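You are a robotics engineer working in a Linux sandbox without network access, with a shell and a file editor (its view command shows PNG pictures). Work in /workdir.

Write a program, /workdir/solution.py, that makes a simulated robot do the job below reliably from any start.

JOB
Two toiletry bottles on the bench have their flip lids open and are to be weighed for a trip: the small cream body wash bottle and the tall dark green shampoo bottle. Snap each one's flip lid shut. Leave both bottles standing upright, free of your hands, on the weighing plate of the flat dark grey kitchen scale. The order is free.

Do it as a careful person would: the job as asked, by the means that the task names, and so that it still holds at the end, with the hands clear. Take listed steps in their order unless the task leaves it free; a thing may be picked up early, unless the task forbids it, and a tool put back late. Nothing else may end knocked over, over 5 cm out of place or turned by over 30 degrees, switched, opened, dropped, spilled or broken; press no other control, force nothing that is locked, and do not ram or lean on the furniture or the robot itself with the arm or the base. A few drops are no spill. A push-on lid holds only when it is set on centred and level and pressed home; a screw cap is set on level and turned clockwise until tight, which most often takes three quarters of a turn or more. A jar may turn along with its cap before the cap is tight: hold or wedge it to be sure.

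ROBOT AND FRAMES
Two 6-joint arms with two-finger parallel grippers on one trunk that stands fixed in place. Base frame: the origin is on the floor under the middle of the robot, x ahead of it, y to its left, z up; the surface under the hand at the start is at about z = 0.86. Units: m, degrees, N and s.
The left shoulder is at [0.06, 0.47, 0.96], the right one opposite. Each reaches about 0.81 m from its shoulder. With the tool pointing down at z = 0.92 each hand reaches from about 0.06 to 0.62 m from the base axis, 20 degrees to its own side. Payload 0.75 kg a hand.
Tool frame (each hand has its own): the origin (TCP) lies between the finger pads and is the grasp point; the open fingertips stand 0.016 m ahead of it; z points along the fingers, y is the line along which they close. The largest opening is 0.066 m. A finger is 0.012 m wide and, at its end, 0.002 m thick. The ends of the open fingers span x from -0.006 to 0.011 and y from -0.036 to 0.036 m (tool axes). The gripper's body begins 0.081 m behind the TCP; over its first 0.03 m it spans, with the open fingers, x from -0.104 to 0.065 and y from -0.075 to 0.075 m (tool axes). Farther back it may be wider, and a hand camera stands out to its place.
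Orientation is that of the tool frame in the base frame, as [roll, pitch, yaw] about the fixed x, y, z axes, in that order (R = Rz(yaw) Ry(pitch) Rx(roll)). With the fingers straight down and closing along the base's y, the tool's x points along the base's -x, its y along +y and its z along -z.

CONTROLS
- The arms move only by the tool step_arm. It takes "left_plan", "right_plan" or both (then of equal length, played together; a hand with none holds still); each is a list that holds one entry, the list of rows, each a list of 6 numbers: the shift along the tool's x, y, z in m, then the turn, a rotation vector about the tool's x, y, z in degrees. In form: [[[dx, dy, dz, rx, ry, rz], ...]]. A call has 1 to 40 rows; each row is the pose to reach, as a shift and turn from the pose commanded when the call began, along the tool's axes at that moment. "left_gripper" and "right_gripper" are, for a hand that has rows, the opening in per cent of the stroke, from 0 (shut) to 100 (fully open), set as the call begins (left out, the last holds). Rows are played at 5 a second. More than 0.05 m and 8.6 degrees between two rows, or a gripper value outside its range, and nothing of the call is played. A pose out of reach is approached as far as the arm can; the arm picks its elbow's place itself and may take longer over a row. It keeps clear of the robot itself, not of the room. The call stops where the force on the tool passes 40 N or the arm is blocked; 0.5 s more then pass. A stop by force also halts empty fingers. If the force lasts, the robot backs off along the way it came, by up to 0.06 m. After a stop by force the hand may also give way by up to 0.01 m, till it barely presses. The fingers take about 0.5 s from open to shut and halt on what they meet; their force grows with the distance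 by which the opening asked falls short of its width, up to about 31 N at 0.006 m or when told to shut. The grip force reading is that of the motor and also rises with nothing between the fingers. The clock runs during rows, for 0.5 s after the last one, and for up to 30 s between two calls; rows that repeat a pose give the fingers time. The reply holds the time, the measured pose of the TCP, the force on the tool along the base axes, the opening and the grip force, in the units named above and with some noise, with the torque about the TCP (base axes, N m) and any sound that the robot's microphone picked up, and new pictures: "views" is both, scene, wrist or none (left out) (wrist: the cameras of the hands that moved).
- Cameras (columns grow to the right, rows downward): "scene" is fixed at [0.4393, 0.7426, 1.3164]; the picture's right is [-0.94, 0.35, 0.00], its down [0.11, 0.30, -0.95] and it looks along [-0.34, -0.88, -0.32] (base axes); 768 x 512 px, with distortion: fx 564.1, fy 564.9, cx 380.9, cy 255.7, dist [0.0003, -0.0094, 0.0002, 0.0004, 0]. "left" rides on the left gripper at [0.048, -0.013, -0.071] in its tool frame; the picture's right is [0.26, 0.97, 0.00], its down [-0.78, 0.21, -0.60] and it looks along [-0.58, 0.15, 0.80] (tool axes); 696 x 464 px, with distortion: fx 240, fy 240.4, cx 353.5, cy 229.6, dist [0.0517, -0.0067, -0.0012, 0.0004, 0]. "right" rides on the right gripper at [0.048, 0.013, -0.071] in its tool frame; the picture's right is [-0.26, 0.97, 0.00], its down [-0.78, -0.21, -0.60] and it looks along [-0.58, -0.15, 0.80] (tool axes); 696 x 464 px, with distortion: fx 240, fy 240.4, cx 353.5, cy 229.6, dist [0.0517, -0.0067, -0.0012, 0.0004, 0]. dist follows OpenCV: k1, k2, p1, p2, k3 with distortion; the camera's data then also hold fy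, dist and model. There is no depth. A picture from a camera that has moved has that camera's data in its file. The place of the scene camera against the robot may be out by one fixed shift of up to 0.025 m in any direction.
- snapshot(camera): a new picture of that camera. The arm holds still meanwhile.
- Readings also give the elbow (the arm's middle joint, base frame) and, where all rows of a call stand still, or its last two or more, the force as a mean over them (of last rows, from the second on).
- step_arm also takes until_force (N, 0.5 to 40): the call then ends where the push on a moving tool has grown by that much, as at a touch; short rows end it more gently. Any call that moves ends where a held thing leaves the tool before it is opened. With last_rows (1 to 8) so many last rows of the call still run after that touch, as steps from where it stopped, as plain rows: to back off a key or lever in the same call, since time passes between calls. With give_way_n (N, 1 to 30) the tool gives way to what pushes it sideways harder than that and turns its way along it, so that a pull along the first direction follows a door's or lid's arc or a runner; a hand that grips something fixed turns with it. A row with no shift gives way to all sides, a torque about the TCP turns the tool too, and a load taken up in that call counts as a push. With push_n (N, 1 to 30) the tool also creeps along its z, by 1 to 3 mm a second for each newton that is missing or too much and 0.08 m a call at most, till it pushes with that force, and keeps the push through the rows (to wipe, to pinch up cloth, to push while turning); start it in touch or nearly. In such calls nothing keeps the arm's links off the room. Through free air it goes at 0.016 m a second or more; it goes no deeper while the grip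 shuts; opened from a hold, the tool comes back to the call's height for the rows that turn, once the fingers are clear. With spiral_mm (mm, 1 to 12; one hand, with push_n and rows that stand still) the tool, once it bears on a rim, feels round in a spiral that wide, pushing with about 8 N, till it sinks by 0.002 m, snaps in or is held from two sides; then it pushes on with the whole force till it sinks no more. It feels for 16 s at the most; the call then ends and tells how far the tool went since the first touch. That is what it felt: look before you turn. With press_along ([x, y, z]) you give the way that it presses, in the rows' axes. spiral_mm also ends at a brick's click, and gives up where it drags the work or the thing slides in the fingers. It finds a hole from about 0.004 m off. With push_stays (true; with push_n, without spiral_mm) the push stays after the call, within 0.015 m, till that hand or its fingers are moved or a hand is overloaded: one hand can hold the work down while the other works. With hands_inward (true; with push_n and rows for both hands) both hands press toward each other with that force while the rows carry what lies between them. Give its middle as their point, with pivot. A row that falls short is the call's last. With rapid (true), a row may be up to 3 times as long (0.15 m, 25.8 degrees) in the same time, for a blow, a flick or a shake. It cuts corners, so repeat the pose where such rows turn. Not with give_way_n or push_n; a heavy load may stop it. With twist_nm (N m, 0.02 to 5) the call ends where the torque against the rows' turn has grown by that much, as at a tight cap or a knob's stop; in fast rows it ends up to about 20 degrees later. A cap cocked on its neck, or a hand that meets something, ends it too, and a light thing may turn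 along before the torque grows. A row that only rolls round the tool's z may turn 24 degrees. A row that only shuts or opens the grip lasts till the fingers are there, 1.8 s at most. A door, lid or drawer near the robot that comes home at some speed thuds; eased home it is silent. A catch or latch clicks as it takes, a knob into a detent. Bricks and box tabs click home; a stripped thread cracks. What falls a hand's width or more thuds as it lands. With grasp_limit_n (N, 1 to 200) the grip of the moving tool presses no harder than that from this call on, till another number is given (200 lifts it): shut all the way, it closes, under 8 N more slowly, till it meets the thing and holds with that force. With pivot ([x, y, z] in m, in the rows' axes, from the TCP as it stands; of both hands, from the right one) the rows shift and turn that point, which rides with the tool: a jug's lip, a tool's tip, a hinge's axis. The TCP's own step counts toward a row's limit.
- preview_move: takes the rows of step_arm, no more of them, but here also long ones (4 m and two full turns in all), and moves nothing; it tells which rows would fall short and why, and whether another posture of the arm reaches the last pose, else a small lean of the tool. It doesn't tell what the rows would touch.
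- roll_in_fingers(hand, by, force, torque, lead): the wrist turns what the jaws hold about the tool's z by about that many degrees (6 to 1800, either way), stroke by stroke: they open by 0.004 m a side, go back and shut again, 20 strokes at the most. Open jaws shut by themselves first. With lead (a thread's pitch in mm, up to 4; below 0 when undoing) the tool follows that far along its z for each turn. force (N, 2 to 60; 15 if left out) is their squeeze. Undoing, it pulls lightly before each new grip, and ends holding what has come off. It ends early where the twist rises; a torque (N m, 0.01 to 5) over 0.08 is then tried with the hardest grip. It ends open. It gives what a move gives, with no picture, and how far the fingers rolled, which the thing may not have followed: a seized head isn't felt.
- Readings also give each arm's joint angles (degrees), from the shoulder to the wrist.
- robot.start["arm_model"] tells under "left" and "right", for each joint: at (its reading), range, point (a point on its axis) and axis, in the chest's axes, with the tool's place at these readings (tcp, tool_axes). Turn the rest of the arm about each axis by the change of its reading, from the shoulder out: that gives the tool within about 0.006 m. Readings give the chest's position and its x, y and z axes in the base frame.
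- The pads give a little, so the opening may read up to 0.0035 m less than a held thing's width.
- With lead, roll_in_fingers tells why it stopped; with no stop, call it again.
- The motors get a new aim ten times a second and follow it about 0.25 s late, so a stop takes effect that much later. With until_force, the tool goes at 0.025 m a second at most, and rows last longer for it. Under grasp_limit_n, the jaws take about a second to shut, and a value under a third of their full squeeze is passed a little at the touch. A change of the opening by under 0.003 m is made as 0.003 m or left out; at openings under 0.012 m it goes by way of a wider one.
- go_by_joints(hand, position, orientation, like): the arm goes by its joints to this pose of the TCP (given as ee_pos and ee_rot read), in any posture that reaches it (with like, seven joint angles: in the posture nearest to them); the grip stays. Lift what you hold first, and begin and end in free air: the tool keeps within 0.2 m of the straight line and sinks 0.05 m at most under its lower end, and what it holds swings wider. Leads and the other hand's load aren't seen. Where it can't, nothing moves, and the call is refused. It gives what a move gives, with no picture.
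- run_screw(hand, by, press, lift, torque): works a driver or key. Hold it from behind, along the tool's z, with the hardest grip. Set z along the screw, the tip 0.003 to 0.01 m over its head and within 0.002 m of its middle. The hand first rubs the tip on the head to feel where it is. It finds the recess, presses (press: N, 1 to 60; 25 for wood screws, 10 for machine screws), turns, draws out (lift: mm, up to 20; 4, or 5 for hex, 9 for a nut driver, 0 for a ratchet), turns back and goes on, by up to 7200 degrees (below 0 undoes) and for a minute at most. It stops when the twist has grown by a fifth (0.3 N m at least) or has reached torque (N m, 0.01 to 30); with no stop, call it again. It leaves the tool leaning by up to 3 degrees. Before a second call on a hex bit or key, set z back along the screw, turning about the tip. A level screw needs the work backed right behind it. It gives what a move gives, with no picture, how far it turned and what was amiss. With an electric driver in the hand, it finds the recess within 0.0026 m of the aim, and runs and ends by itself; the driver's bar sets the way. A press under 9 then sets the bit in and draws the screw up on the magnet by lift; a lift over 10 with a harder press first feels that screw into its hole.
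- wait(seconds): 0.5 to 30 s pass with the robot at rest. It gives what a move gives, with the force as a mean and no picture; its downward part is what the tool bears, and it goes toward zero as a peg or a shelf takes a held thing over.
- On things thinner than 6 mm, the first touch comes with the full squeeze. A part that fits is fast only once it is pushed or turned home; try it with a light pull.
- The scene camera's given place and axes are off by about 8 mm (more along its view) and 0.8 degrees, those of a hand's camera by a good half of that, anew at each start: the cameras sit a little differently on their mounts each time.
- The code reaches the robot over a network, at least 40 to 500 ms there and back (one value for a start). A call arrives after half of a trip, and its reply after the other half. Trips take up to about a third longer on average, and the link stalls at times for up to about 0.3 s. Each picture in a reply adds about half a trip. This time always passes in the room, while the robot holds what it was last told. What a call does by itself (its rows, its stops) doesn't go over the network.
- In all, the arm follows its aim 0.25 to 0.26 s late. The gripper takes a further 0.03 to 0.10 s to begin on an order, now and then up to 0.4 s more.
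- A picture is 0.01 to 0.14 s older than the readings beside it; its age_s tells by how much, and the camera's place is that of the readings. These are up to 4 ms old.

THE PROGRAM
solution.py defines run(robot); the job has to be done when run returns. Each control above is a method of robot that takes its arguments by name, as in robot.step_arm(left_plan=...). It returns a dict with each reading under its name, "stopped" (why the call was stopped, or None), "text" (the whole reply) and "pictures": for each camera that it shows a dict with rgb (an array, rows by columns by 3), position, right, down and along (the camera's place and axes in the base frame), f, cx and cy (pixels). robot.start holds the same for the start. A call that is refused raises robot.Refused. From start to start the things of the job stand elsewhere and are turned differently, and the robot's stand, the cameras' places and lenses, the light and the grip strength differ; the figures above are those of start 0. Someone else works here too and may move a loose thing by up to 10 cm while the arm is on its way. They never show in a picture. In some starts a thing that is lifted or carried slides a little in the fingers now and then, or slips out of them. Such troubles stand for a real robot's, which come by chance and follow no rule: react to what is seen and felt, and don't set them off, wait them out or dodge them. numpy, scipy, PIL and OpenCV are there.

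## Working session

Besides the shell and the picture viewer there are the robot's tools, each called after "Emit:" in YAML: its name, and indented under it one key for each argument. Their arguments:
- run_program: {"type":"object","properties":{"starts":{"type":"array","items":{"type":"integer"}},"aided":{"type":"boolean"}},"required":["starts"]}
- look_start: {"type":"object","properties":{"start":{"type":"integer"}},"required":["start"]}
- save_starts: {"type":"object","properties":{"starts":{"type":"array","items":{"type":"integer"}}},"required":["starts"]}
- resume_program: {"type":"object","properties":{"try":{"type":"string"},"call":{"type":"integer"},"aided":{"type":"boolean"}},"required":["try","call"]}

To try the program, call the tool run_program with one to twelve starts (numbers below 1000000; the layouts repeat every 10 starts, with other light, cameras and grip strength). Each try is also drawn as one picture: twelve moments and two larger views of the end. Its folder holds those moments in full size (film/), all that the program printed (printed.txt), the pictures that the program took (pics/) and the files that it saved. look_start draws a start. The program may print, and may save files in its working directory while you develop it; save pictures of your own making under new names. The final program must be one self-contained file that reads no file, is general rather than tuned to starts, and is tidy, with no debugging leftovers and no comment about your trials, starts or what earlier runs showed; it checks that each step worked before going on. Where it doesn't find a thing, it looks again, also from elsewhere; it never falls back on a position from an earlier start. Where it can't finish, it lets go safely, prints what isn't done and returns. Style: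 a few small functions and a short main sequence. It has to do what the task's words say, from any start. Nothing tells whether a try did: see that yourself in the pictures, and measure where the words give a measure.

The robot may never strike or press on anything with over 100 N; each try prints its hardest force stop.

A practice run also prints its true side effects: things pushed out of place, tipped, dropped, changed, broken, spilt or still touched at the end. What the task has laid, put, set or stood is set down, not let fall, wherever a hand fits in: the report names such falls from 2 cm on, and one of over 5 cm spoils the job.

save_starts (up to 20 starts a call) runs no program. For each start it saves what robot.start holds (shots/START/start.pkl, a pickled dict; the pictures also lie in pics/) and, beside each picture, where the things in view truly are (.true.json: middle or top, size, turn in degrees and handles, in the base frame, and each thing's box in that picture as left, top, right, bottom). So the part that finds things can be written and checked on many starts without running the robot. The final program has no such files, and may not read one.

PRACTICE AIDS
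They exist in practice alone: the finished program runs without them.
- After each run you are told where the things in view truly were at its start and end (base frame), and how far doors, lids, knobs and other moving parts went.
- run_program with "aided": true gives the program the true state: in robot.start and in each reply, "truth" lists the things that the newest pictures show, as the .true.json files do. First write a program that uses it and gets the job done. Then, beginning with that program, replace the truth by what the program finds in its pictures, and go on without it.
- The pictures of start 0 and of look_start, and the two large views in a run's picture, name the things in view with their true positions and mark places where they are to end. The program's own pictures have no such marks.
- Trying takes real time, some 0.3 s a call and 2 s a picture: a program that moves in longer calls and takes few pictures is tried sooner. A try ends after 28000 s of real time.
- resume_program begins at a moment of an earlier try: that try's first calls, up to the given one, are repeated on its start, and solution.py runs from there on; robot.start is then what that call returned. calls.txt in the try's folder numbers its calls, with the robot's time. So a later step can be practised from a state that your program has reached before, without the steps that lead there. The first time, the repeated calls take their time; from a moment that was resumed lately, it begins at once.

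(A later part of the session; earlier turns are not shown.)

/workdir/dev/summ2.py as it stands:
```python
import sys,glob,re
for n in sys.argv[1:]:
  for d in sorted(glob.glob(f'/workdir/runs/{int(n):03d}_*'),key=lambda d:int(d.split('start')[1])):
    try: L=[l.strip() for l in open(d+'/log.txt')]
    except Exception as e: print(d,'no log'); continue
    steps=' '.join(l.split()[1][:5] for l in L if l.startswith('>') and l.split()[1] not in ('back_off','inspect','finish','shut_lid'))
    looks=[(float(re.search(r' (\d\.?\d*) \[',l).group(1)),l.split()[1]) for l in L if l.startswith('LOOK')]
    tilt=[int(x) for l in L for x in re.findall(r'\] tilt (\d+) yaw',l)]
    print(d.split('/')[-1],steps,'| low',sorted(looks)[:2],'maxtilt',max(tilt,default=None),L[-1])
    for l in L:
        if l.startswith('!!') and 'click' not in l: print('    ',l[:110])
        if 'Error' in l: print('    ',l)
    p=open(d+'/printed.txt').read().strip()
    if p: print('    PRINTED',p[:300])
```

```bash
cd /workdir/dev && cat build.sh && ls && python summ2.py 20 | head -60
```

```text
#!/bin/bash
cd /workdir/dev
python - "$@" <<'P'
import sys
parts=['p_head','p_shape','p_see','p_thing','p_arm','p_job']+sys.argv[1:]
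open('/workdir/solution.py','w').write('\n\n\n'.join(open(p+'.py').read().strip('\n') for p in parts)+'\n')
P
python -m py_compile /workdir/solution.py && wc -l /workdir/solution.py
a.txt
an4.py
b.txt
bak1
bak2
bak3
base.py
build.sh
cut.sh
ds.py
e1.py
e2.py
e3.py
e4.py
e5.py
f1.py
final_v1.py
fits.pkl
kin.py
lg.sh
lib.py
lk.py
moved.py
o0.pkl
o1.pkl
p_arm.py
p_head.py
p_job.py
p_log.py
p_see.py
p_shape.py
p_shift.py
p_slip.py
p_thing.py
p_tip.py
plt.py
sc0.png
sc1.png
sc2.png
settle_stats.py
summ.py
summ2.py
t1.py
t10.py
t11.py
t12.py
t13.py
t14.py
t14b.py
t15.py
t15b.py
t16.py
t17.py
t2.py
t20.py
t21.py
t22.py
t3.py
t4.py
t5.py
t6.py
t7.py
t8.py
t9.py
t_edge.py
vf.py
vis.py
w.png
z.png
020_start141 disco disco disco appro raise weigh appro trans appro raise press weigh appro trans weigh appro trans reche reche | low [(0.16, '63'), (0.33, '70')] maxtilt 2 END real 484 cpu 72
     !! left 130.2 stopped in row 2 (left hand): the held thing left the tool; the commanded pose is now the measur
     !! right 369.6 stopped in row 7 (right hand): the held thing left the tool; the commanded pose is now the meas
    PRINTED SHIFT 0 [ 0.04 -0.06]
SHIFT 2 [-0.06  0.02]
020_start142 disco disco disco appro raise weigh appro trans appro raise weigh appro trans reche appro reche appro | low [(0.16, '53'), (0.31, '22')] maxtilt 1 END real 456 cpu 82
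    PRINTED SHIFT 1 [ 0.04 -0.02]
SCALE [ 0.   -0.03]
SHIFT 2 [0.01 0.07]
020_start143 disco disco disco appro raise weigh appro trans appro raise weigh appro weigh appro trans reche reche | low [(0.16, '60'), (0.37, '31')] maxtilt 3 END real 436 cpu 66
     !! left 123.8 stopped in row 2 (left hand): the held thing left the tool; the commanded pose is now the measur
    PRINTED SHIFT 0 [ 0.03 -0.06]
SCALE [-0.05  0.01]
SHIFT 3 [0.03 0.09]
020_start144 disco disco disco appro raise weigh appro trans appro raise weigh appro trans reche reche | low [(0.0, '12'), (0.0, '13')] maxtilt 1 END real 432 cpu 77
     !! right 210.6 stopped in row 2 (right hand): the held thing left the tool; the commanded pose is now the meas
    PRINTED SHIFT 0 [ 0.05 -0.08]
SHIFT 3 [-0.03  0.07]
020_start145 disco disco disco appro raise weigh appro trans appro raise weigh appro trans reche reche | low [(0.15, '53'), (0.38, '55')] maxtilt 2 END real 433 cpu 64
    PRINTED SHIFT 0 [0.07 0.05]
SCALE [0.04 0.02]
SHIFT 3 [ 0.06 -0.04]
020_start146 disco disco disco appro raise weigh appro trans appro raise weigh appro trans reche reche | low [(0.15, '56'), (0.21, '41')] maxtilt 2 END real 429 cpu 63
    PRINTED SHIFT 2 [ 0.07 -0.04]
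SHIFT 3 [0.05 0.08]
020_start147 disco disco disco appro raise weigh appro trans appro raise weigh appro trans reche reche | low [(0.16, '55'), (0.35, '62')] maxtilt 3 END real 429 cpu 79
    PRINTED SHIFT 1 [ 0.09 -0.04]
SHIFT 3 [0.06 0.05]
020_start148 disco disco disco appro raise press weigh appro trans appro raise weigh appro trans reche reche | low [(0.3, '27'), (0.31, '62')] maxtilt 8 END real 422 cpu 73
    PRINTED SHIFT 1 [0.06 0.01]
SHIFT 3 [0.06 0.04]
020_start149 disco disco disco appro raise weigh appro trans appro raise weigh appro trans reche reche | low [(0.16, '55'), (0.27, '25')] maxtilt 2 END real 457 cpu 86
    PRINTED SHIFT 1 [-0.01 -0.06]
SCALE [-0.03  0.04]
SHIFT 2 [-0.03 -0.07]
020_start150 disco disco disco appro raise weigh appro trans weigh appro trans appro raise weigh appro trans weigh appro trans reche reche | low [(0.16, '72'), (0.36, '74')] maxtilt 1 END real 502 cpu 73
     !! left 202.6 stopped in row 8 (left hand): the held thing left the tool; the commanded pose is now the measur
     !! right 394.5 stopped in row 8 (right hand): the held thing left the tool; the commanded pose is now the meas
    PRINTED SHIFT 0 [-0.    0.04]
SHIFT 1 [ 0.04 -0.06]
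```

```bash
cd /workdir/dev && ./build.sh && wc -l ../solution.py && sed -n 1,420p ../solution.py
```

```text
978 /workdir/solution.py
978 ../solution.py
from contextlib import suppress
from copy import copy
from itertools import product
from types import SimpleNamespace

import cv2
import numpy as np
from scipy.spatial.transform import Rotation

UP = np.array([0.0, 0.0, 1.0])
BENCH_Z = 0.86
STROKE = 0.066


class Unfinished(Exception):
    """The job cannot be taken any further."""


def unit(v):
    return v / np.linalg.norm(v, axis=-1, keepdims=True)


def level(v):
    return np.asarray(v) * [1, 1, 0]


def turn(rotvec):
    return cv2.Rodrigues(np.array(rotvec, float))[0]


def heading(angle):
    return np.stack([np.cos(angle), np.sin(angle), 0 * angle], -1)


def bearing(v):
    return np.arctan2(v[1], v[0])


# Shapes. A thing is a list of convex parts; its pose is x, y, z, two tilts, yaw and lid angle.
# A bottle's origin is the top of its collar, with x toward the hinge. The scale's origin is
# the middle of its top, with x toward the display.

HINGE = np.array([0.0155, 0.0, 0.001])


def mesh(grid, weight=1.0, crease=0.0, solid=False, hinged=False):
    """The edges and faces of a part, from a stack of rings of points in mm."""
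    grid = grid / 1000
    around, rise = np.roll(grid, -1, 1) - grid, np.diff(grid, axis=0)
    sides, end = unit(np.cross(around[1:] + around[:-1], rise)), np.tile(UP, (1, grid.shape[1], 1))
    faces = np.concatenate([-end, sides, end])
    flat = lambda *arrays: np.concatenate([a.reshape(-1, 3) for a in arrays])
    one, other, planes = flat(faces[:-1], sides), flat(faces[1:], np.roll(sides, 1, 1)), flat(faces[1:], -UP)
    return SimpleNamespace(
        points=flat(grid + around / 2, grid[:-1] + rise / 2), steps=flat(around, rise), one=one, other=other,
        crease=crease * ((one * other).sum(1) < 0.6), weight=weight, solid=solid, hinged=hinged,
        planes=planes, offsets=(planes * flat(grid, grid[0, 0])).sum(1))


def loft(profile, power=2, count=32, centre=(0, 0, 0), **traits):
    """A part with superelliptic sections, from rows of height, half depth and half width in mm."""
    height, depth, width = np.array(profile, float).T
    levels = np.unique(np.concatenate([np.linspace(a, b, int((b - a) / 7) + 2) for a, b in zip(height, height[1:])]))
    rim = np.exp(1j * np.linspace(0, 2 * np.pi, 721))
    rim /= (abs(rim.real) ** power + abs(rim.imag) ** power) ** (1 / power)
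    length = np.r_[0, np.cumsum(np.hypot(np.diff(rim.real) * depth.max(), np.diff(rim.imag) * width.max()))]
    rim = np.interp(np.arange(count) / count * length[-1], length, rim)
    x, y = np.outer(np.interp(levels, height, depth), rim.real), np.outer(np.interp(levels, height, width), rim.imag)
    return mesh(np.stack(np.broadcast_arrays(x, y, levels[:, None]), -1) + centre, **traits)


def bottle_parts(height, profile):
    cap = dict(weight=1.5, crease=0.6, solid=True)
    return [loft(profile, 2.6, centre=(0, 0, -height)),
            loft([(-18.6, 15.2, 15.2), (0, 15.2, 15.2)], **cap),
            loft([(0.5, 15.2, 15.2), (7.5, 15.2, 15.2)], hinged=True, **cap),
            loft([(4.3, 3, 5.5), (6.5, 3, 5.5)], 8, 12, (-16.2, 0, 0), hinged=True, **cap)]


def turned(part, rot):
    """A rigid copy of a part, turned about the thing's origin."""
    vectors = {key: value @ rot.T for key, value in vars(part).items() if np.ndim(value) == 2}
    return SimpleNamespace(**{**vars(part), **vectors, "hinged": False})


def wedge(side, left, right, front, flare):
    """An open finger's end, or the hole in its inner face, in the tool frame."""
    inner = 33.9 - 0.07 * front
    tip = [(x, inner, front) for x in np.linspace(left, right, 4)] + [(x, inner + 0.3, front) for x in (right, left)]
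    taper = [(x, 0.07, -1) for x in np.linspace(-0.31, 0.225, 4)] + [(x, flare, -1) for x in (0.225, -0.31)]
    grid = tip + np.linspace(front + 20, 0, 13)[:, None, None] * taper
    return mesh((grid * [1, side, 1])[:, ::side], crease=0.3)


FINGERS = [wedge(side, *shape) for shape in ((-2.6, 7.6, 17, 0.36), (1.7, 1.9, -1.6, 0.07)) for side in (1, -1)]
SCALE = [loft([(-5, 108.6, 83.3), (-2, 109.3, 84.3)], 13, 96),
         loft([(-1, 12.6, 30.9), (-0.9, 12.6, 30.9)], 20, 28, (86, 0, 0), weight=1.5),
         loft([(-1, 8.5, 8.5), (1, 8.5, 8.5)], 2, 16, (85.5, 54.6, 0), weight=0.7)]
BODY_WASH = bottle_parts(127, [(0, 15, 26), (8, 18.2, 29.7), (55, 18.5, 30), (70, 18, 28.8), (85, 16.2, 26),
                               (97, 13.3, 21.5), (108, 11, 15)])
SHAMPOO = bottle_parts(197, [(0, 21, 30), (8, 25, 34), (155, 25.2, 33.7), (165, 23, 30.7), (173, 18.5, 24.5),
                             (178, 13.5, 17)])


def frames(pose):
    """Rotation and origin of the fixed parts and of the hinged ones."""
    rot, lid = turn([pose[3], pose[4], 0]) @ turn(UP * pose[5]), turn([0, pose[6], 0])
    return (rot, pose[:3]), (rot @ lid, pose[:3] + rot @ (HINGE - lid @ HINGE))


def outline(parts, pose, eye):
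    """Middles, extents, weights and part numbers of the edges that can be seen from the eye."""
    placed, pieces = frames(pose), []
    for number, part in enumerate(parts):
        rot, origin = placed[part.hinged]
        ray = (eye - origin) @ rot - part.points
        one, other = (part.one * ray).sum(1) > 0, (part.other * ray).sum(1) > 0
        weight = np.where(one != other, 1, part.crease * one) * part.weight
        i = np.flatnonzero(weight)
        pieces.append((part.points[i] @ rot.T + origin, part.steps[i] @ rot.T, weight[i], np.full(len(i), number)))
    points, steps, weights, numbers = (np.concatenate(column) for column in zip(*pieces))
    seen = np.ones(len(points), bool)
    for number, part in enumerate(parts):
        if part.solid:
            rot, origin = placed[part.hinged]
            normals = rot @ part.planes.T
            slope = (eye - points) @ normals + 1e-12
            cut = (part.offsets - 2e-4 - (points - origin) @ normals) / slope
            seen &= (numbers == number) | (np.where(slope < 0, cut, 0).max(1) > np.where(slope > 0, cut, 1).min(1))
    return points[seen], steps[seen], weights[seen], numbers[seen]


# Seeing. Outlines are fitted to a picture's edges; pixels are complex numbers, column + i row.

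PAD = 120


def edge_field(rgb):
    """Edge strength against the local contrast, as a vector at twice the edge's angle."""
    mix = np.float32([[1, 1, 1], [2.25, 0, -2.25], [-1.125, 2.25, -1.125]]) / 3
    image = cv2.GaussianBlur(np.float32(rgb) @ mix.T, (0, 0), 0.7)
    slope = (cv2.Scharr(image, -1, 1, 0) + 1j * cv2.Scharr(image, -1, 0, 1)) / 32
    doubled, energy = -(slope**2).sum(-1), (abs(slope) ** 2).sum(-1)
    field = cv2.GaussianBlur(np.dstack([doubled.real, doubled.imag]), (0, 0), 0.6)
    return field / (0.7 * np.linalg.norm(field, axis=2) + cv2.GaussianBlur(energy, (0, 0), 3) + 4)[..., None]


def sample(image, pixels):
    if not pixels.size:
        return np.zeros(pixels.shape + image.shape[2:])
    return cv2.remap(image, np.float32(pixels.real), np.float32(pixels.imag), cv2.INTER_LINEAR)


def ranked(guesses):
    return [pose for _, pose in sorted(guesses, key=lambda guess: -guess[0])]


class View:
    """A hand camera's picture and place. What lies behind the hidden sets of points is left out."""

    def __init__(self, picture, eye, axes, hidden=()):
        self.picture, self.eye, self.axes, self.hidden = picture, eye, axes, hidden
        self.field, free = edge_field(picture["rgb"]), np.ones(picture["rgb"].shape[:2], np.uint8)
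        for pixels in map(self.project, hidden):
            cv2.fillConvexPoly(free, cv2.convexHull(np.int32(np.c_[pixels.real, pixels.imag])), 0)
        self.free = cv2.erode(free, np.ones((5, 5)))
        angles = np.arange(8) * np.pi / 4
        votes = np.maximum(self.field @ np.float32([np.cos(angles), np.sin(angles)]), 0) ** 2
        votes = cv2.GaussianBlur(cv2.dilate(votes, np.ones((3, 3))), (0, 0), 1.2)
        votes = (votes - cv2.blur(votes, (21, 21))) * self.free[..., None]
        self.votes = np.pad(votes, [(PAD, PAD), (PAD, PAD), (0, 0)])

    def halved(self):
        """The same view at half the size, where outlines are drawn in from farther off."""
        small = dict(self.picture, rgb=cv2.pyrDown(self.picture["rgb"]))
        small.update({key: small[key] / 2 for key in ("f", "fy", "cx", "cy")})
        return View(small, self.eye, self.axes, self.hidden)

    def project(self, points):
        lens, local = self.picture, (points - self.eye) @ self.axes
        z = (local[..., 0] + 1j * local[..., 1]) / np.maximum(local[..., 2], 1e-3)
        (k1, k2, p1, p2), r2 = lens["dist"][:4], np.minimum(abs(z) ** 2, 4)
        z = z * (1 + k1 * r2 + k2 * r2**2) + 2 * r2 * (p2 + 1j * p1) + z * z * (p2 - 1j * p1)
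        return lens["f"] * z.real + lens["cx"] + 1j * (lens["fy"] * z.imag + lens["cy"])

    def ray(self, pixels):
        lens = self.picture
        bent = (pixels.real - lens["cx"]) / lens["f"] + 1j * (pixels.imag - lens["cy"]) / lens["fy"]
        z = bent
        for _ in range(4):
            z = bent / (1 + lens["dist"][0] * abs(z) ** 2 + lens["dist"][1] * abs(z) ** 4)
        return unit(np.stack([z.real, z.imag, np.ones_like(z.real)], -1) @ self.axes.T)

    def trace(self, parts, pose):
        """The outline in the picture."""
        points, steps, weights, numbers = outline(parts, pose, self.eye)
        pixels, runs = self.project(points), self.project(points + steps / 2) - self.project(points - steps / 2)
        lengths = weights * np.minimum(abs(runs), 12)
        return SimpleNamespace(points=points, numbers=numbers, pixels=pixels, along=runs / (abs(runs) + 1e-9),
                               lengths=lengths, weights=lengths * sample(self.free, pixels[:, None])[:, 0])

    def across(self, line, offsets):
        """How well the picture's edges agree with the outline, at offsets across it."""
        along = line.along[:, None]
        field = sample(self.field, line.pixels[:, None] + 1j * along * offsets)
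        return field[..., 0] * (along**2).real + field[..., 1] * (along**2).imag

    def slide(self, parts, pose, reach):
        """The vote for the best shift of the outline by up to reach pixels, and the pose so shifted."""
        line, (rows, columns) = self.trace(parts, pose), self.votes.shape[:2]
        u, v = np.int32(line.pixels.real + PAD + 0.5), np.int32(line.pixels.imag + PAD + 0.5)
        inside = (u >= reach) & (u < columns - reach) & (v >= reach) & (v < rows - reach)
        cells = (v * columns + u) * 8 + np.int32(np.round(np.angle(line.along) * 8 / np.pi)) % 8
        du, dv = (g.ravel() for g in np.mgrid[-reach:reach + 1:2, -reach:reach + 1:2])
        votes = line.lengths[inside] @ self.votes.take(cells[inside, None] + (dv * columns + du) * 8)
        best = votes.argmax()
        ray = self.ray(self.project(pose[:3]) + du[best] + 1j * dv[best])
        shifted = np.r_[self.eye + ray * np.linalg.norm(pose[:3] - self.eye), pose[3:]]
        return votes[best] / max(line.lengths.sum(), 1), shifted

    def refine(self, parts, pose, prior, spread):
        """Draws the outline onto the nearest edges, with the pose tied to the prior by its spread."""
        for reach in (5, 4, 3, 3, 2, 2, 1.5, 1.2, 1.2):
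            line, offsets = self.trace(parts, pose), np.arange(-2 * reach - 1, 2 * reach + 1.1, 0.5)
            odds = np.maximum(self.across(line, offsets), 0) ** 4 * np.exp(-0.5 * (offsets / reach) ** 2)
            total = odds.sum(1) + 1e-9
            shift = odds @ offsets / total
            blur = odds @ offsets**2 / total - shift**2
            trust = line.weights / 8 * total / (total + 0.06) / (blur + 0.5) / (1 + (shift / reach) ** 2)
            rot, lever = frames(pose)[0][0], line.points - pose[:3]
            hinged = np.array([part.hinged for part in parts])[line.numbers, None]
            moves = [axis + 0 * lever for axis in np.eye(3)]
            moves += [np.cross(axis, lever) for axis in (*np.eye(3)[:2], rot[:, 2])]
            moves += [np.cross(rot[:, 1], lever - rot @ HINGE) * hinged]
            slopes = ((self.project(line.points + 1e-5 * np.array(moves)) - line.pixels) / (1e-5j * line.along)).real
            pose = pose + np.linalg.solve(slopes * trust @ slopes.T + np.diag(spread**-2),
                                          slopes * trust @ shift + (prior - pose) / spread**2)
            pose[6] = np.clip(pose[6], 0, np.radians(150))
        return self.judge(parts, pose, np.sum(((pose - prior) / spread) ** 2))

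    def judge(self, parts, pose, stretch):
        """A fit: the edge contrast on each part, on the two main ones (match) and summed (merit)."""
        line = self.trace(parts, pose)
        edges = self.across(line, np.array([0, -0.7, 0.7, -5, -3.5, 3.5, 5]))
        contrast = edges[:, :3].max(1) - 0.7 * np.maximum(edges[:, 3:].mean(1), 0)
        groups = line.numbers * 4 + np.int32(np.round(np.angle(line.along) * 4 / np.pi)) % 4
        sums, lengths = (np.bincount(groups, w, 4 * len(parts)) for w in (line.weights * contrast, line.weights))
        logs, counts = np.log(np.maximum(sums / (lengths + 1), 0.05)), lengths / (lengths + 15)
        mean = lambda some: np.exp((logs[some] @ counts[some] - 1) / (counts[some].sum() + 0.33))
        return SimpleNamespace(pose=pose, match=np.sqrt(mean(slice(4)) * mean(slice(4, 8))), whole=mean(slice(None)),
                               merit=line.weights @ (contrast - 0.25) - stretch)


def find_mount(picture, eye, axes):
    """The camera's true place and axes on its hand, from the open fingers in its picture."""
    view, rest, spread = View(picture, eye, axes), np.zeros(7), np.array([0.005] * 3 + [0.008] * 4)
    shifts = product([-0.008, -0.003, 0.003, 0.008], [-0.008, -0.003, 0.003, 0.008], np.arange(-3, 4) * 0.004)
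    guesses = ranked(view.slide(FINGERS, np.r_[shift, rest[3:]], 8) for shift in shifts)
    fits = [view.refine(FINGERS, pose, rest, spread) for pose in guesses[:20]]
    rot, origin = frames(max(fits, key=lambda fit: fit.whole).pose)[0]
    return (eye - origin) @ rot, rot.T @ axes


def finger_hulls(width):
    """Points that enclose each finger at this opening, in the tool frame."""
    tips = [part.points[part.points[:, 2].argmax()] for part in FINGERS[:2]]
    return [np.r_[part.points, 1.7 * part.points - 0.7 * tip] - [0, np.sign(tip[1]) * (STROKE - width) / 2, 0]
            for part, tip in zip(FINGERS, tips)]


OPEN, SHUT = 110, 5


class Thing:
    """Something to be found: its shape, a colour test for probe points on it, and where it was last seen."""

    roam = 0.17

    def __init__(self, name, parts, height, probes, tint):
        self.name, self.parts, self.height, self.probes, self.tint = name, parts, height, np.array(probes), tint
        self.hinged, self.is_scale = parts[-1].hinged, parts is SCALE
        self.floor, self.pose, self.sighting = BENCH_Z, None, None

    @property
    def top(self):
        return self.pose[:3]

    @property
    def foot(self):
        return self.top - self.height * UP

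    @property
    def tilt(self):
        return np.degrees(np.hypot(*self.pose[3:5]))

    @property
    def lid(self):
        return np.degrees(self.pose[6])

    def points(self, which=slice(None)):
        placed = frames(self.pose)
        return np.concatenate([p.points @ placed[p.hinged][0].T + placed[p.hinged][1] for p in self.parts[which]])

    def near(self, pose, distance, degrees):
        """Whether it stands about where the pose has it; the yaw only counts while the lid is open."""
        turned = self.lid > SHUT and np.cos(self.pose[5] - pose[5]) < np.cos(np.radians(degrees))
        return np.linalg.norm(self.top - pose[:3]) < distance and not turned

    def refine(self, view, pose, yaw_spread=0.3):
        prior = np.r_[pose[:2], self.floor + self.height, 0, 0, pose[5:]]
        return view.refine(self.parts, pose, prior, np.array([0.05, 0.05, 0.02, 0.06, 0.06, yaw_spread, 0.3]))

    def tinted(self, view, pose):
        rot, origin = frames(pose)[0]
        pixels = view.project(self.probes @ rot.T + origin)[:, None]
        return self.tint(*np.median(sample(view.picture["rgb"], pixels)[:, 0], 0))

    def search(self, view, centre, radius):
        """Fits from a scan of the whole picture, for the thing standing within radius of the centre."""
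        fits, yaws = [], np.radians(np.arange(0, 360, 30 if self.hinged else 10))
        lid = np.radians(OPEN if self.pose is None else self.lid)
        for stage in ([view.halved()] if self.is_scale else [view.halved(), view]):
            rows, columns = np.nonzero(stage.free[12::24, 12::24])
            rays = stage.ray(12 + 12j + 24 * (columns + 1j * rows))
            spots = stage.eye + rays * (self.floor + self.height - stage.eye[2]) / np.minimum(rays[:, 2:], -1e-3)
            spots = spots[np.linalg.norm(level(spots - centre), axis=1) < radius]
            guesses = ranked(stage.slide(self.parts, np.r_[s, 0, 0, yaw, lid], 14) for s, yaw in product(spots, yaws))
            guesses = [pose for pose in guesses[:200] if self.tinted(stage, pose)]
            fits += [self.refine(view, self.refine(stage, pose).pose) for pose in guesses[:20]]
        return [fit for fit in fits if self.tinted(view, fit.pose)]

    def track(self, view, pose):
        """Fits close to a pose."""
        guesses = [np.r_[view.eye + (pose[:3] - view.eye) * far, 0, 0, pose[5:]] for far in (0.92, 1, 1.08)]
        return [self.refine(view, self.refine(stage, stage.slide(self.parts, guess, 24)[1]).pose)
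                for stage, guess in product((view.halved(), view), guesses)]

    def read_lid(self, view, pose):
        """The best fit over all yaws and lid angles. A shut lid hardly shows its yaw, so the last one is favoured."""
        def score(fit):
            change = np.cos(fit.pose[5:] - self.pose[5:])
            return fit.merit + 8 * (change > 0.95).sum() + 12 * (change[0] > 0.997)

        same = np.r_[pose[:5], self.pose[5:]]
        fits = [self.refine(view, same), self.refine(view, np.r_[same[:6], 0], yaw_spread=0.02)]
        for lid in (0, 20, 45, 70, 90, 110, 140):
            yaws = self.pose[5] + np.radians(np.arange(-180, 180, 15)) * (1 if lid > 30 else 0.4)
            guesses = ranked(view.slide(self.parts, np.r_[pose[:5], yaw, np.radians(lid)], 14) for yaw in yaws)
            fits += [self.refine(view, guess) for guess in guesses[:6]]
        return max(fits, key=score)

    def find(self, view):
        """The thing in this view, at or around its last place; None if it isn't seen."""
        def score(fit):
            standing = abs(fit.pose[2] - self.floor - self.height) < 0.045 and np.hypot(*fit.pose[3:5]) < 0.2
            if not standing or self.is_scale and np.cos(fit.pose[5] - self.pose[5]) < 0.5:
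                return 0
            near = np.linalg.norm(fit.pose[:3] - self.top) < 0.03
            return fit.match - 0.05 if not near else fit.whole if self.is_scale else fit.match

        fits = self.track(view, self.pose)
        if max(map(score, fits)) < 0.34:
            fits += self.search(view, self.top, self.roam)
        best = max(fits, key=score).pose
        fit = self.read_lid(view, best) if self.hinged else max(fits + self.track(view, best), key=score)
        return fit if score(fit) > 0.22 else None


class Fallen(Thing):
    """A bottle that lies with its cap toward x, on its broad side or rolled onto its narrow one."""

    roam = 0.32

    def __init__(self, bottle):
        super().__init__(bottle.name, bottle.parts[:2], bottle.height, bottle.probes, bottle.tint)
        self.bottle = bottle
        self.lay(0)

    def lay(self, roll):
        rot = turn([0, np.pi / 2, 0]) @ turn(UP * roll)
        self.parts = [turned(part, rot) for part in self.bottle.parts[:3]]
        self.probes = (self.bottle.probes - 0.01 * UP) @ rot.T
        self.roll, self.height = roll, self.parts[0].points[:, 2].max()

    def find(self, view):
        fits = {}
        for roll in (0, np.pi / 2):
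            self.lay(roll)
            fits[roll] = super().find(view)
        self.lay(max(fits, key=lambda roll: fits[roll].match if fits[roll] else 0))
        return fits[self.roll]


def things():
    return (Thing("body wash", BODY_WASH, 0.127, list(product((-0.007, 0.007), (-0.007, 0.007), [0])),
                  lambda r, g, b: r > 100 and b > 0.68 * r and g < r + 15),
            Thing("shampoo", SHAMPOO, 0.197, [(0, 0, z) for z in np.linspace(-0.1, -0.04, 5)],
                  lambda r, g, b: r < 80),
            Thing("scale", SCALE, 0.018, list(product((-0.07, 0, 0.05), (-0.05, 0, 0.05), [0])),
                  lambda r, g, b: r < b + 30))


# Moving.

SAFE_Z = 1.13


def tool_axes(azimuth, pitch, roll=0.0):
    """Tool frames whose fingers point along azimuth, pitch below level (radians)."""
    angles = np.stack(np.broadcast_arrays(azimuth, np.pi / 2 + pitch, roll), -1)
    return Rotation.from_euler("ZYZ", angles).as_matrix()


def grid(*ranges):
    return [np.radians(g.ravel()) for g in np.meshgrid(*ranges)]


def miss(angle, wanted, spread):
    return ((np.degrees(angle) - wanted) / spread) ** 2
```

```bash
cd /workdir/dev && sed -n 420,720p ../solution.py
```

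```text
def camera_axes(picture):
    return np.transpose([picture["right"], picture["down"], picture["along"]])


class Arm:
    """One arm, moved to absolute poses. Joint friction is fed forward; joint offsets are learnt from what it sees."""

    def __init__(self, robot, side):
        self.robot, self.side = robot, side
        model, picture = robot.start["arm_model"][side], robot.start["pictures"][side]
        points = np.array(model["point"])
        self.shoulder = points[1] + robot.start["chest position"]
        self.upper, self.fore, self.hand = np.linalg.norm(np.diff([*points[1::2], model["tcp"]], axis=0), axis=1)
        self.perch = np.array([0.27, 0.27 * np.sign(self.shoulder[1]), 1.28])
        self.slack, self.offsets, self.lessons, self.clicked = np.zeros(3), np.zeros(6), [], False
        self.read(robot.start)
        pos, axes = self.raw
        self.nominal = (picture["position"] - pos) @ axes, axes.T @ camera_axes(picture)
        self.eye, self.optics = find_mount(picture, *self.nominal)

    def read(self, reply):
        self.reply, self.stopped, self.width = reply, reply.get("stopped"), reply[self.side + "_width"]
        self.clicked |= "click" in reply.get("text", "")
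        axes = Rotation.from_euler("xyz", reply[self.side + "_ee_rot"], degrees=True).as_matrix()
        self.raw = np.array(reply[self.side + "_ee_pos"]), axes

    @property
    def pose(self):
        return self.bend(*self.raw, self.offsets)

    @property
    def holding(self):
        return 0.02 < self.width < 0.035

    def azimuth(self, point):
        return bearing(point - self.shoulder)

    def posture(self, pos, axes):
        """Base, shoulder and elbow angles for tool poses, and the wrist's offset from the shoulder."""
        wrist = pos - self.hand * axes[..., 2] - self.shoulder
        span = np.linalg.norm(wrist, axis=-1)
        corner = lambda a, b: np.arccos(np.clip((span**2 + a * a - b * b) / (2 * span * a), -1, 1))
        rise, drop = corner(self.upper, self.fore), corner(self.fore, self.upper)
        base = np.arctan2(wrist[..., 1], wrist[..., 0])
        return np.stack([base, -np.arcsin(wrist[..., 2] / span) - rise, rise + drop], -1), wrist

    def strain(self, pos, axes):
        """Zero for easy poses, growing toward the edge of reach and the wrist's limits."""
        q, wrist = self.posture(pos, axes)
        span, reach = np.linalg.norm(wrist, axis=-1), np.linalg.norm(wrist[..., :2], axis=-1)
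        slope = (q[..., 1] + q[..., 2])[..., None]
        forearm = heading(q[..., 0]) * np.cos(slope) - UP * np.sin(slope)
        below = -heading(q[..., 0]) * np.sin(slope) - UP * np.cos(slope)
        bend = np.degrees(np.arctan2((axes[..., 2] * below).sum(-1), (axes[..., 2] * forearm).sum(-1)))
        excess = [(span - (self.upper + self.fore - 0.04)) / 0.015, (0.17 - reach) / 0.03,
                  (22 - bend) / 8, (bend - 108) / 6]
        return sum(np.maximum(e, 0) ** 2 for e in excess)

    def joints(self, pos, axes):
        """A point on each joint's axis and its direction, from the shoulder out."""
        q, wrist = self.posture(pos, axes)
        across = np.cross(UP, heading(q[0]))
        elbow = self.upper * turn(across * q[1]) @ heading(q[0])
        forearm = unit(wrist - elbow)
        return (self.shoulder + np.array([0 * UP, 0 * UP, elbow, wrist, wrist, wrist]),
                np.array([UP, across, across, forearm, unit(np.cross(forearm, axes[:, 2])), axes[:, 2]]))

    def bend(self, pos, axes, angles):
        """The tool's pose with each joint turned on by its angle."""
        for point, axis, angle in reversed(list(zip(*self.joints(pos, axes), angles))):
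            rot = turn(axis * angle)
            pos, axes = point + rot @ (pos - point), rot @ axes
        return pos, axes

    def lead(self, pos, axes):
        """The command under which friction and sag leave the readings at this pose."""
        far = np.hypot(*self.posture(pos, axes)[1][:2]) - 0.35
        friction, sag = np.array([0.13, 0.9 + 2.0 * far, 0.42]), np.array([0, 0.7 + 3.3 * far, 0])
        return self.bend(pos, axes, np.radians(self.slack * friction - sag))

    def step(self, rows, opening, **orders):
        orders[self.side + "_plan"] = [rows]
        if opening is not None:
            orders[self.side + "_gripper"] = 100 * opening / STROKE
        self.read(self.robot.step_arm(**orders))
        return not self.stopped

    def play(self, poses, opening):
        """Runs through tool poses, one a row, in a single call; False if it was stopped."""
        start_pos, start_axes = self.raw if self.stopped else self.lead(*self.raw)
        rows, last = [], self.posture(*self.pose)[0]
        for pose in poses:
            q = self.posture(*pose)[0]
            self.slack, last = np.clip(self.slack + np.clip(np.degrees(q - last) / 0.1, -1, 1), -1, 1), q
            pos, axes = self.lead(*self.bend(*pose, -self.offsets))
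            spin = Rotation.from_matrix(start_axes.T @ axes).as_rotvec(degrees=True)
            rows.append(np.r_[start_axes.T @ (pos - start_pos), spin].tolist())
        return self.step(rows, opening)

    def move(self, pos, axes, speed=0.1, opening=None):
        """Goes to a pose in a straight line, easing in and out; False if it was stopped."""
        start_pos, start_axes = self.pose
        spin = Rotation.from_matrix(axes @ start_axes.T).as_rotvec()
        seconds = max(np.linalg.norm(pos - start_pos) / speed, np.linalg.norm(spin) / 0.5)
        shares = (1 - np.cos(np.linspace(0, np.pi, int(8 * seconds) + 3)[1:])) / 2
        poses = [(start_pos + s * (pos - start_pos), turn(s * spin) @ start_axes) for s in shares]
        return all(self.play(poses[first:first + 40], opening) for first in range(0, len(poses), 40))

    def settle(self, pos, axes):
        """Moves to a pose. Corrections come from behind, so that friction acts alike; False if it was stopped."""
        for tolerance in (0.0015, 0.0015, 0.002, 0.0025, 0.003):
            error = np.linalg.norm(self.pose[0] - pos)
            if error < tolerance:
                break
            way = [pos] if error > 0.01 else [pos - 0.008 * axes[:, 2], pos]
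            if not all(self.move(point, axes, 0.04) for point in way):
                return False
        return True

    def travel(self, pos, axes):
        """Goes to a pose by a way that passes above the bottles."""
        raised = lambda p, a: (p + (UP - a[:, 2]) * max(SAFE_Z - p[2], 0) / (1 - a[2, 2]), a)
        for goal in (raised(*self.pose), raised(pos, axes), (pos, axes)):
            if np.linalg.norm(self.pose[0] - goal[0]) + 0.2 * np.linalg.norm(self.pose[1] - goal[1]) > 0.015:
                if not (self.move(*goal) or self.move(*goal, speed=0.04)):
                    raise Unfinished(f"the {self.side} arm is blocked")

    def rest(self, swing=-15, pitch=72):
        """Goes high up on its own side, from where the camera overlooks the bench."""
        self.travel(self.perch, tool_axes(*np.radians([swing * np.sign(self.perch[1]), pitch])))

    def overlook(self, point):
        """Goes high up on its own side and turns the camera toward a point."""
        way = unit(point - self.perch)
        self.travel(self.perch, tool_axes(bearing(way), min(0.3 - np.arcsin(way[2]), 1.4)))

    def face(self, point, aside, close):
        """Puts the camera above a point, which then shows beyond the fingers, turned aside by about so many degrees."""
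        distance, slant = (0.23, 0.33) if close else (0.4, 0.5)
        swing, pitch = grid(np.arange(-50, 51, 5), np.arange(30, 86, 2.5))
        axes = tool_axes(self.azimuth(point) + swing, pitch)
        pos = point - axes @ (self.eye + distance * self.optics @ unit([0, -slant, 1]))
        low = np.maximum(SAFE_Z - pos[:, 2], 0) / 0.01
        best = np.argmin(self.strain(pos, axes) + miss(swing, aside, 12) + miss(pitch, 75, 20) + low**2)
        self.travel(pos[best], axes[best])

    def grip(self, opening, force=200):
        self.step([[0.0] * 6] * 5, opening, grasp_limit_n=force)

    def let_go(self):
        self.grip(STROKE)
        pos, axes = self.pose
        self.move(pos - 0.055 * axes[:, 2] + 0.005 * UP, axes, 0.05)

    def view(self, hidden=()):
        picture = self.robot.snapshot(camera=self.side)["pictures"][self.side]
        axes = Rotation.from_matrix(camera_axes(picture) @ self.nominal[1].T).as_matrix()
        self.raw = picture["position"] - axes @ self.nominal[0], axes
        pos, axes = self.pose
        fingers = [pos + hull @ axes.T for hull in finger_hulls(self.width)]
        return View(picture, pos + axes @ self.eye, axes @ self.optics, [*fingers, *hidden])

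    def learn(self, thing, pose):
        """Sets the joint offsets so that things stand upright on their floor and stay put between two looks."""
        points, axes = self.joints(*self.pose)
        slopes = np.c_[np.cross(axes, pose[:3] - points), axes].T
        lesson = np.c_[slopes, pose[:6] - slopes @ self.offsets]
        blur = 0.002 + 0.01 * np.linalg.norm(pose[:3] - self.pose[0])
        self.lessons += [(lesson[2] - np.eye(7)[6] * (thing.floor + thing.height)) / blur, *lesson[3:5] / 0.016]
        if thing.sighting and thing.sighting[0] is self and np.linalg.norm(pose[:3] - thing.top) < 0.03:
            change = lesson - thing.sighting[1]
            self.lessons += [*change[:2] / (1.4 * blur), change[5] / 0.025 * (not thing.hinged)]
        rows, weights = np.array(self.lessons), 1.0
        for _ in range(8):
            normal = rows.T * weights @ rows
            self.offsets = -np.linalg.solve(normal[:6, :6] + np.eye(6) / 0.05**2, normal[:6, 6])
            weights = 1 / (1 + (rows @ np.r_[self.offsets, 1] / 2) ** 2)
        thing.pose, thing.sighting = np.r_[lesson @ np.r_[self.offsets, 1], pose[6]], (self, lesson)


# The job.

TIP = np.array([0.0025, 0.0, 0.017])
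PLATE = np.array([-0.018, 0.0, 0.0])
STANDOFF = 0.05
HOVER = 0.019
LEVER = np.radians(35)


def drop(axes):
    """How far the lower corner of a fingertip lies under its middle."""
    return 0.005 * abs(axes[2, 0])


def jaw(bottle, axes):
    """The fingers' closing direction, toward the hinge."""
    return axes[..., 1] * np.sign(axes[..., 1] @ heading(bottle.pose[5]))[..., None]


def pinch_point(bottle, axes):
    """Where the open fingers stand, one before the collar and one behind the lid, with equal room."""
    pos = bottle.top + 0.01 * level(axes[:, 2]) - 0.009 * UP - axes @ TIP
    extent = (bottle.points(slice(1, 3)) - pos) @ axes[:, 1]
    return pos + axes[:, 1] * (extent.max() + extent.min()) / 2


def grasp_point(bottle, axes):
    return bottle.top + 0.005 * unit(level(axes[:, 2])) + (drop(axes) - 0.0135) * UP - axes @ TIP


def lever_point(fallen, axes):
    return fallen.top - 0.006 * heading(fallen.pose[5]) + 0.007 * axes[:, 2] - axes @ TIP


def lever_path(hand, fallen, foot):
    """Tool poses that raise the cap to above the foot. The cap swivels in the fingers, then the hand turns with it."""
    along = heading(fallen.pose[5])
    cap, heel, pivot = fallen.top - 0.006 * along, foot + fallen.height * along, np.cross(along, UP)
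    spoke = (fallen.bottle.height - 0.006) * along + fallen.height * UP
    for angle in np.linspace(0, np.pi / 2, 36)[1:]:
        rot, lag = turn(pivot * max(angle + LEVER - np.pi / 2, 0)), max(np.cos(2 * angle), 0)
        yield heel + turn(pivot * angle) @ spoke + lag * (cap - heel - spoke) + rot @ (hand[0] - cap), rot @ hand[1]


def has_slid(arm, bottle):
    """Whether the bottle has sunk so far that the fingers hold its lid rather than its collar."""
    return arm.pose[0][2] - grasp_point(bottle, arm.pose[1])[2] > 0.008


class Job:
    def __init__(self, robot):
        self.arms = Arm(robot, "left"), Arm(robot, "right")
        *self.bottles, self.scale = things()
        self.hands, self.corner, self.troubles = {}, None, (Unfinished, robot.Refused)

    def nearest(self, point):
        return min(self.arms, key=lambda arm: np.linalg.norm(point - arm.shoulder))

    def look(self, arm, thing):
        """Takes a picture and updates the thing's pose; gives how well it matched, or 0."""
        hidden = [b.points() for b in self.bottles if b.pose is not None and thing.is_scale]
        fit = thing.find(arm.view(hidden))
        if fit:
            arm.learn(thing, fit.pose)
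        return fit.match if fit else 0

    def inspect(self, arm, thing, sure=0.0):
        """Looks at a thing from above, from one side after another, until two views have shown it."""
        matches = []
        for aside in (25, -5, -35, 45):
            arm.face(thing.top, aside, close=thing.hinged)
            matches.append(self.look(arm, thing))
            if matches[-1] and max(matches) > sure and np.count_nonzero(matches) > 1:
                return True
        return False

    def discover(self, thing):
        """Searches the bench for a thing with both cameras, and makes sure of it from closer by."""
        known = thing.pose
        for swing, pitch in ((-15, 72), (-15, 58), (-45, 70), (20, 70), (-15, 86)):
            fits, thing.pose = [], known
            for arm in self.arms:
                arm.rest(swing, pitch)
                fits += thing.search(arm.view(), np.array([0.4, arm.shoulder[1] / 2, 0]), 0.5)
            fit = max(fits, key=lambda fit: fit.match, default=None)
            if fit and fit.match > 0.3:
                thing.pose, thing.sighting = fit.pose, None
                if self.inspect(self.nearest(thing.top), thing, sure=0.33):
                    return
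        raise Unfinished(f"the {thing.name} was not found")

    def find_fallen(self, arm, bottle, place):
        """The bottle lying near a place, or None."""
        fallen, outward = Fallen(bottle), heading(arm.azimuth(place))
        for shift in (-0.07, 0.05):
            fallen.pose = np.r_[level(place + shift * outward) + (BENCH_Z + fallen.height) * UP, np.zeros(4)]
            if self.inspect(arm, fallen, sure=0.3):
                return fallen

    def relocate(self, arm, thing):
        """Finds a thing again, near its last place or anywhere; a bottle that has fallen over is stood up."""
        for _ in range(4):
            place = thing.top
            if self.inspect(arm, thing, sure=0.3 * thing.hinged):
                return
            fallen = thing.hinged and self.find_fallen(arm, thing, place)
            if not fallen:
                return self.discover(thing)
            self.stand_up(arm, fallen)
        raise Unfinished(f"the {thing.name} could not be stood up")

    def effort(self, arm, bottle, pos, axes):
        """The cost of tool poses and their approach: strain, and the other bottle's nearness to the hand."""
        cost = arm.strain(pos, axes) + arm.strain(pos - 0.07 * axes[..., 2], axes)
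        for other in self.bottles:
            if other.name != bottle.name:
                local = (other.top + np.outer([0.01, -0.05], UP) - pos) @ axes
                room = np.linalg.norm(local[..., :2], axis=-1) - np.interp(local[..., 2], [-0.07, 0.04], [0.13, 0.04])
                cost = cost + (np.minimum(room, 0) ** 2).sum(-1) / 0.01**2
```

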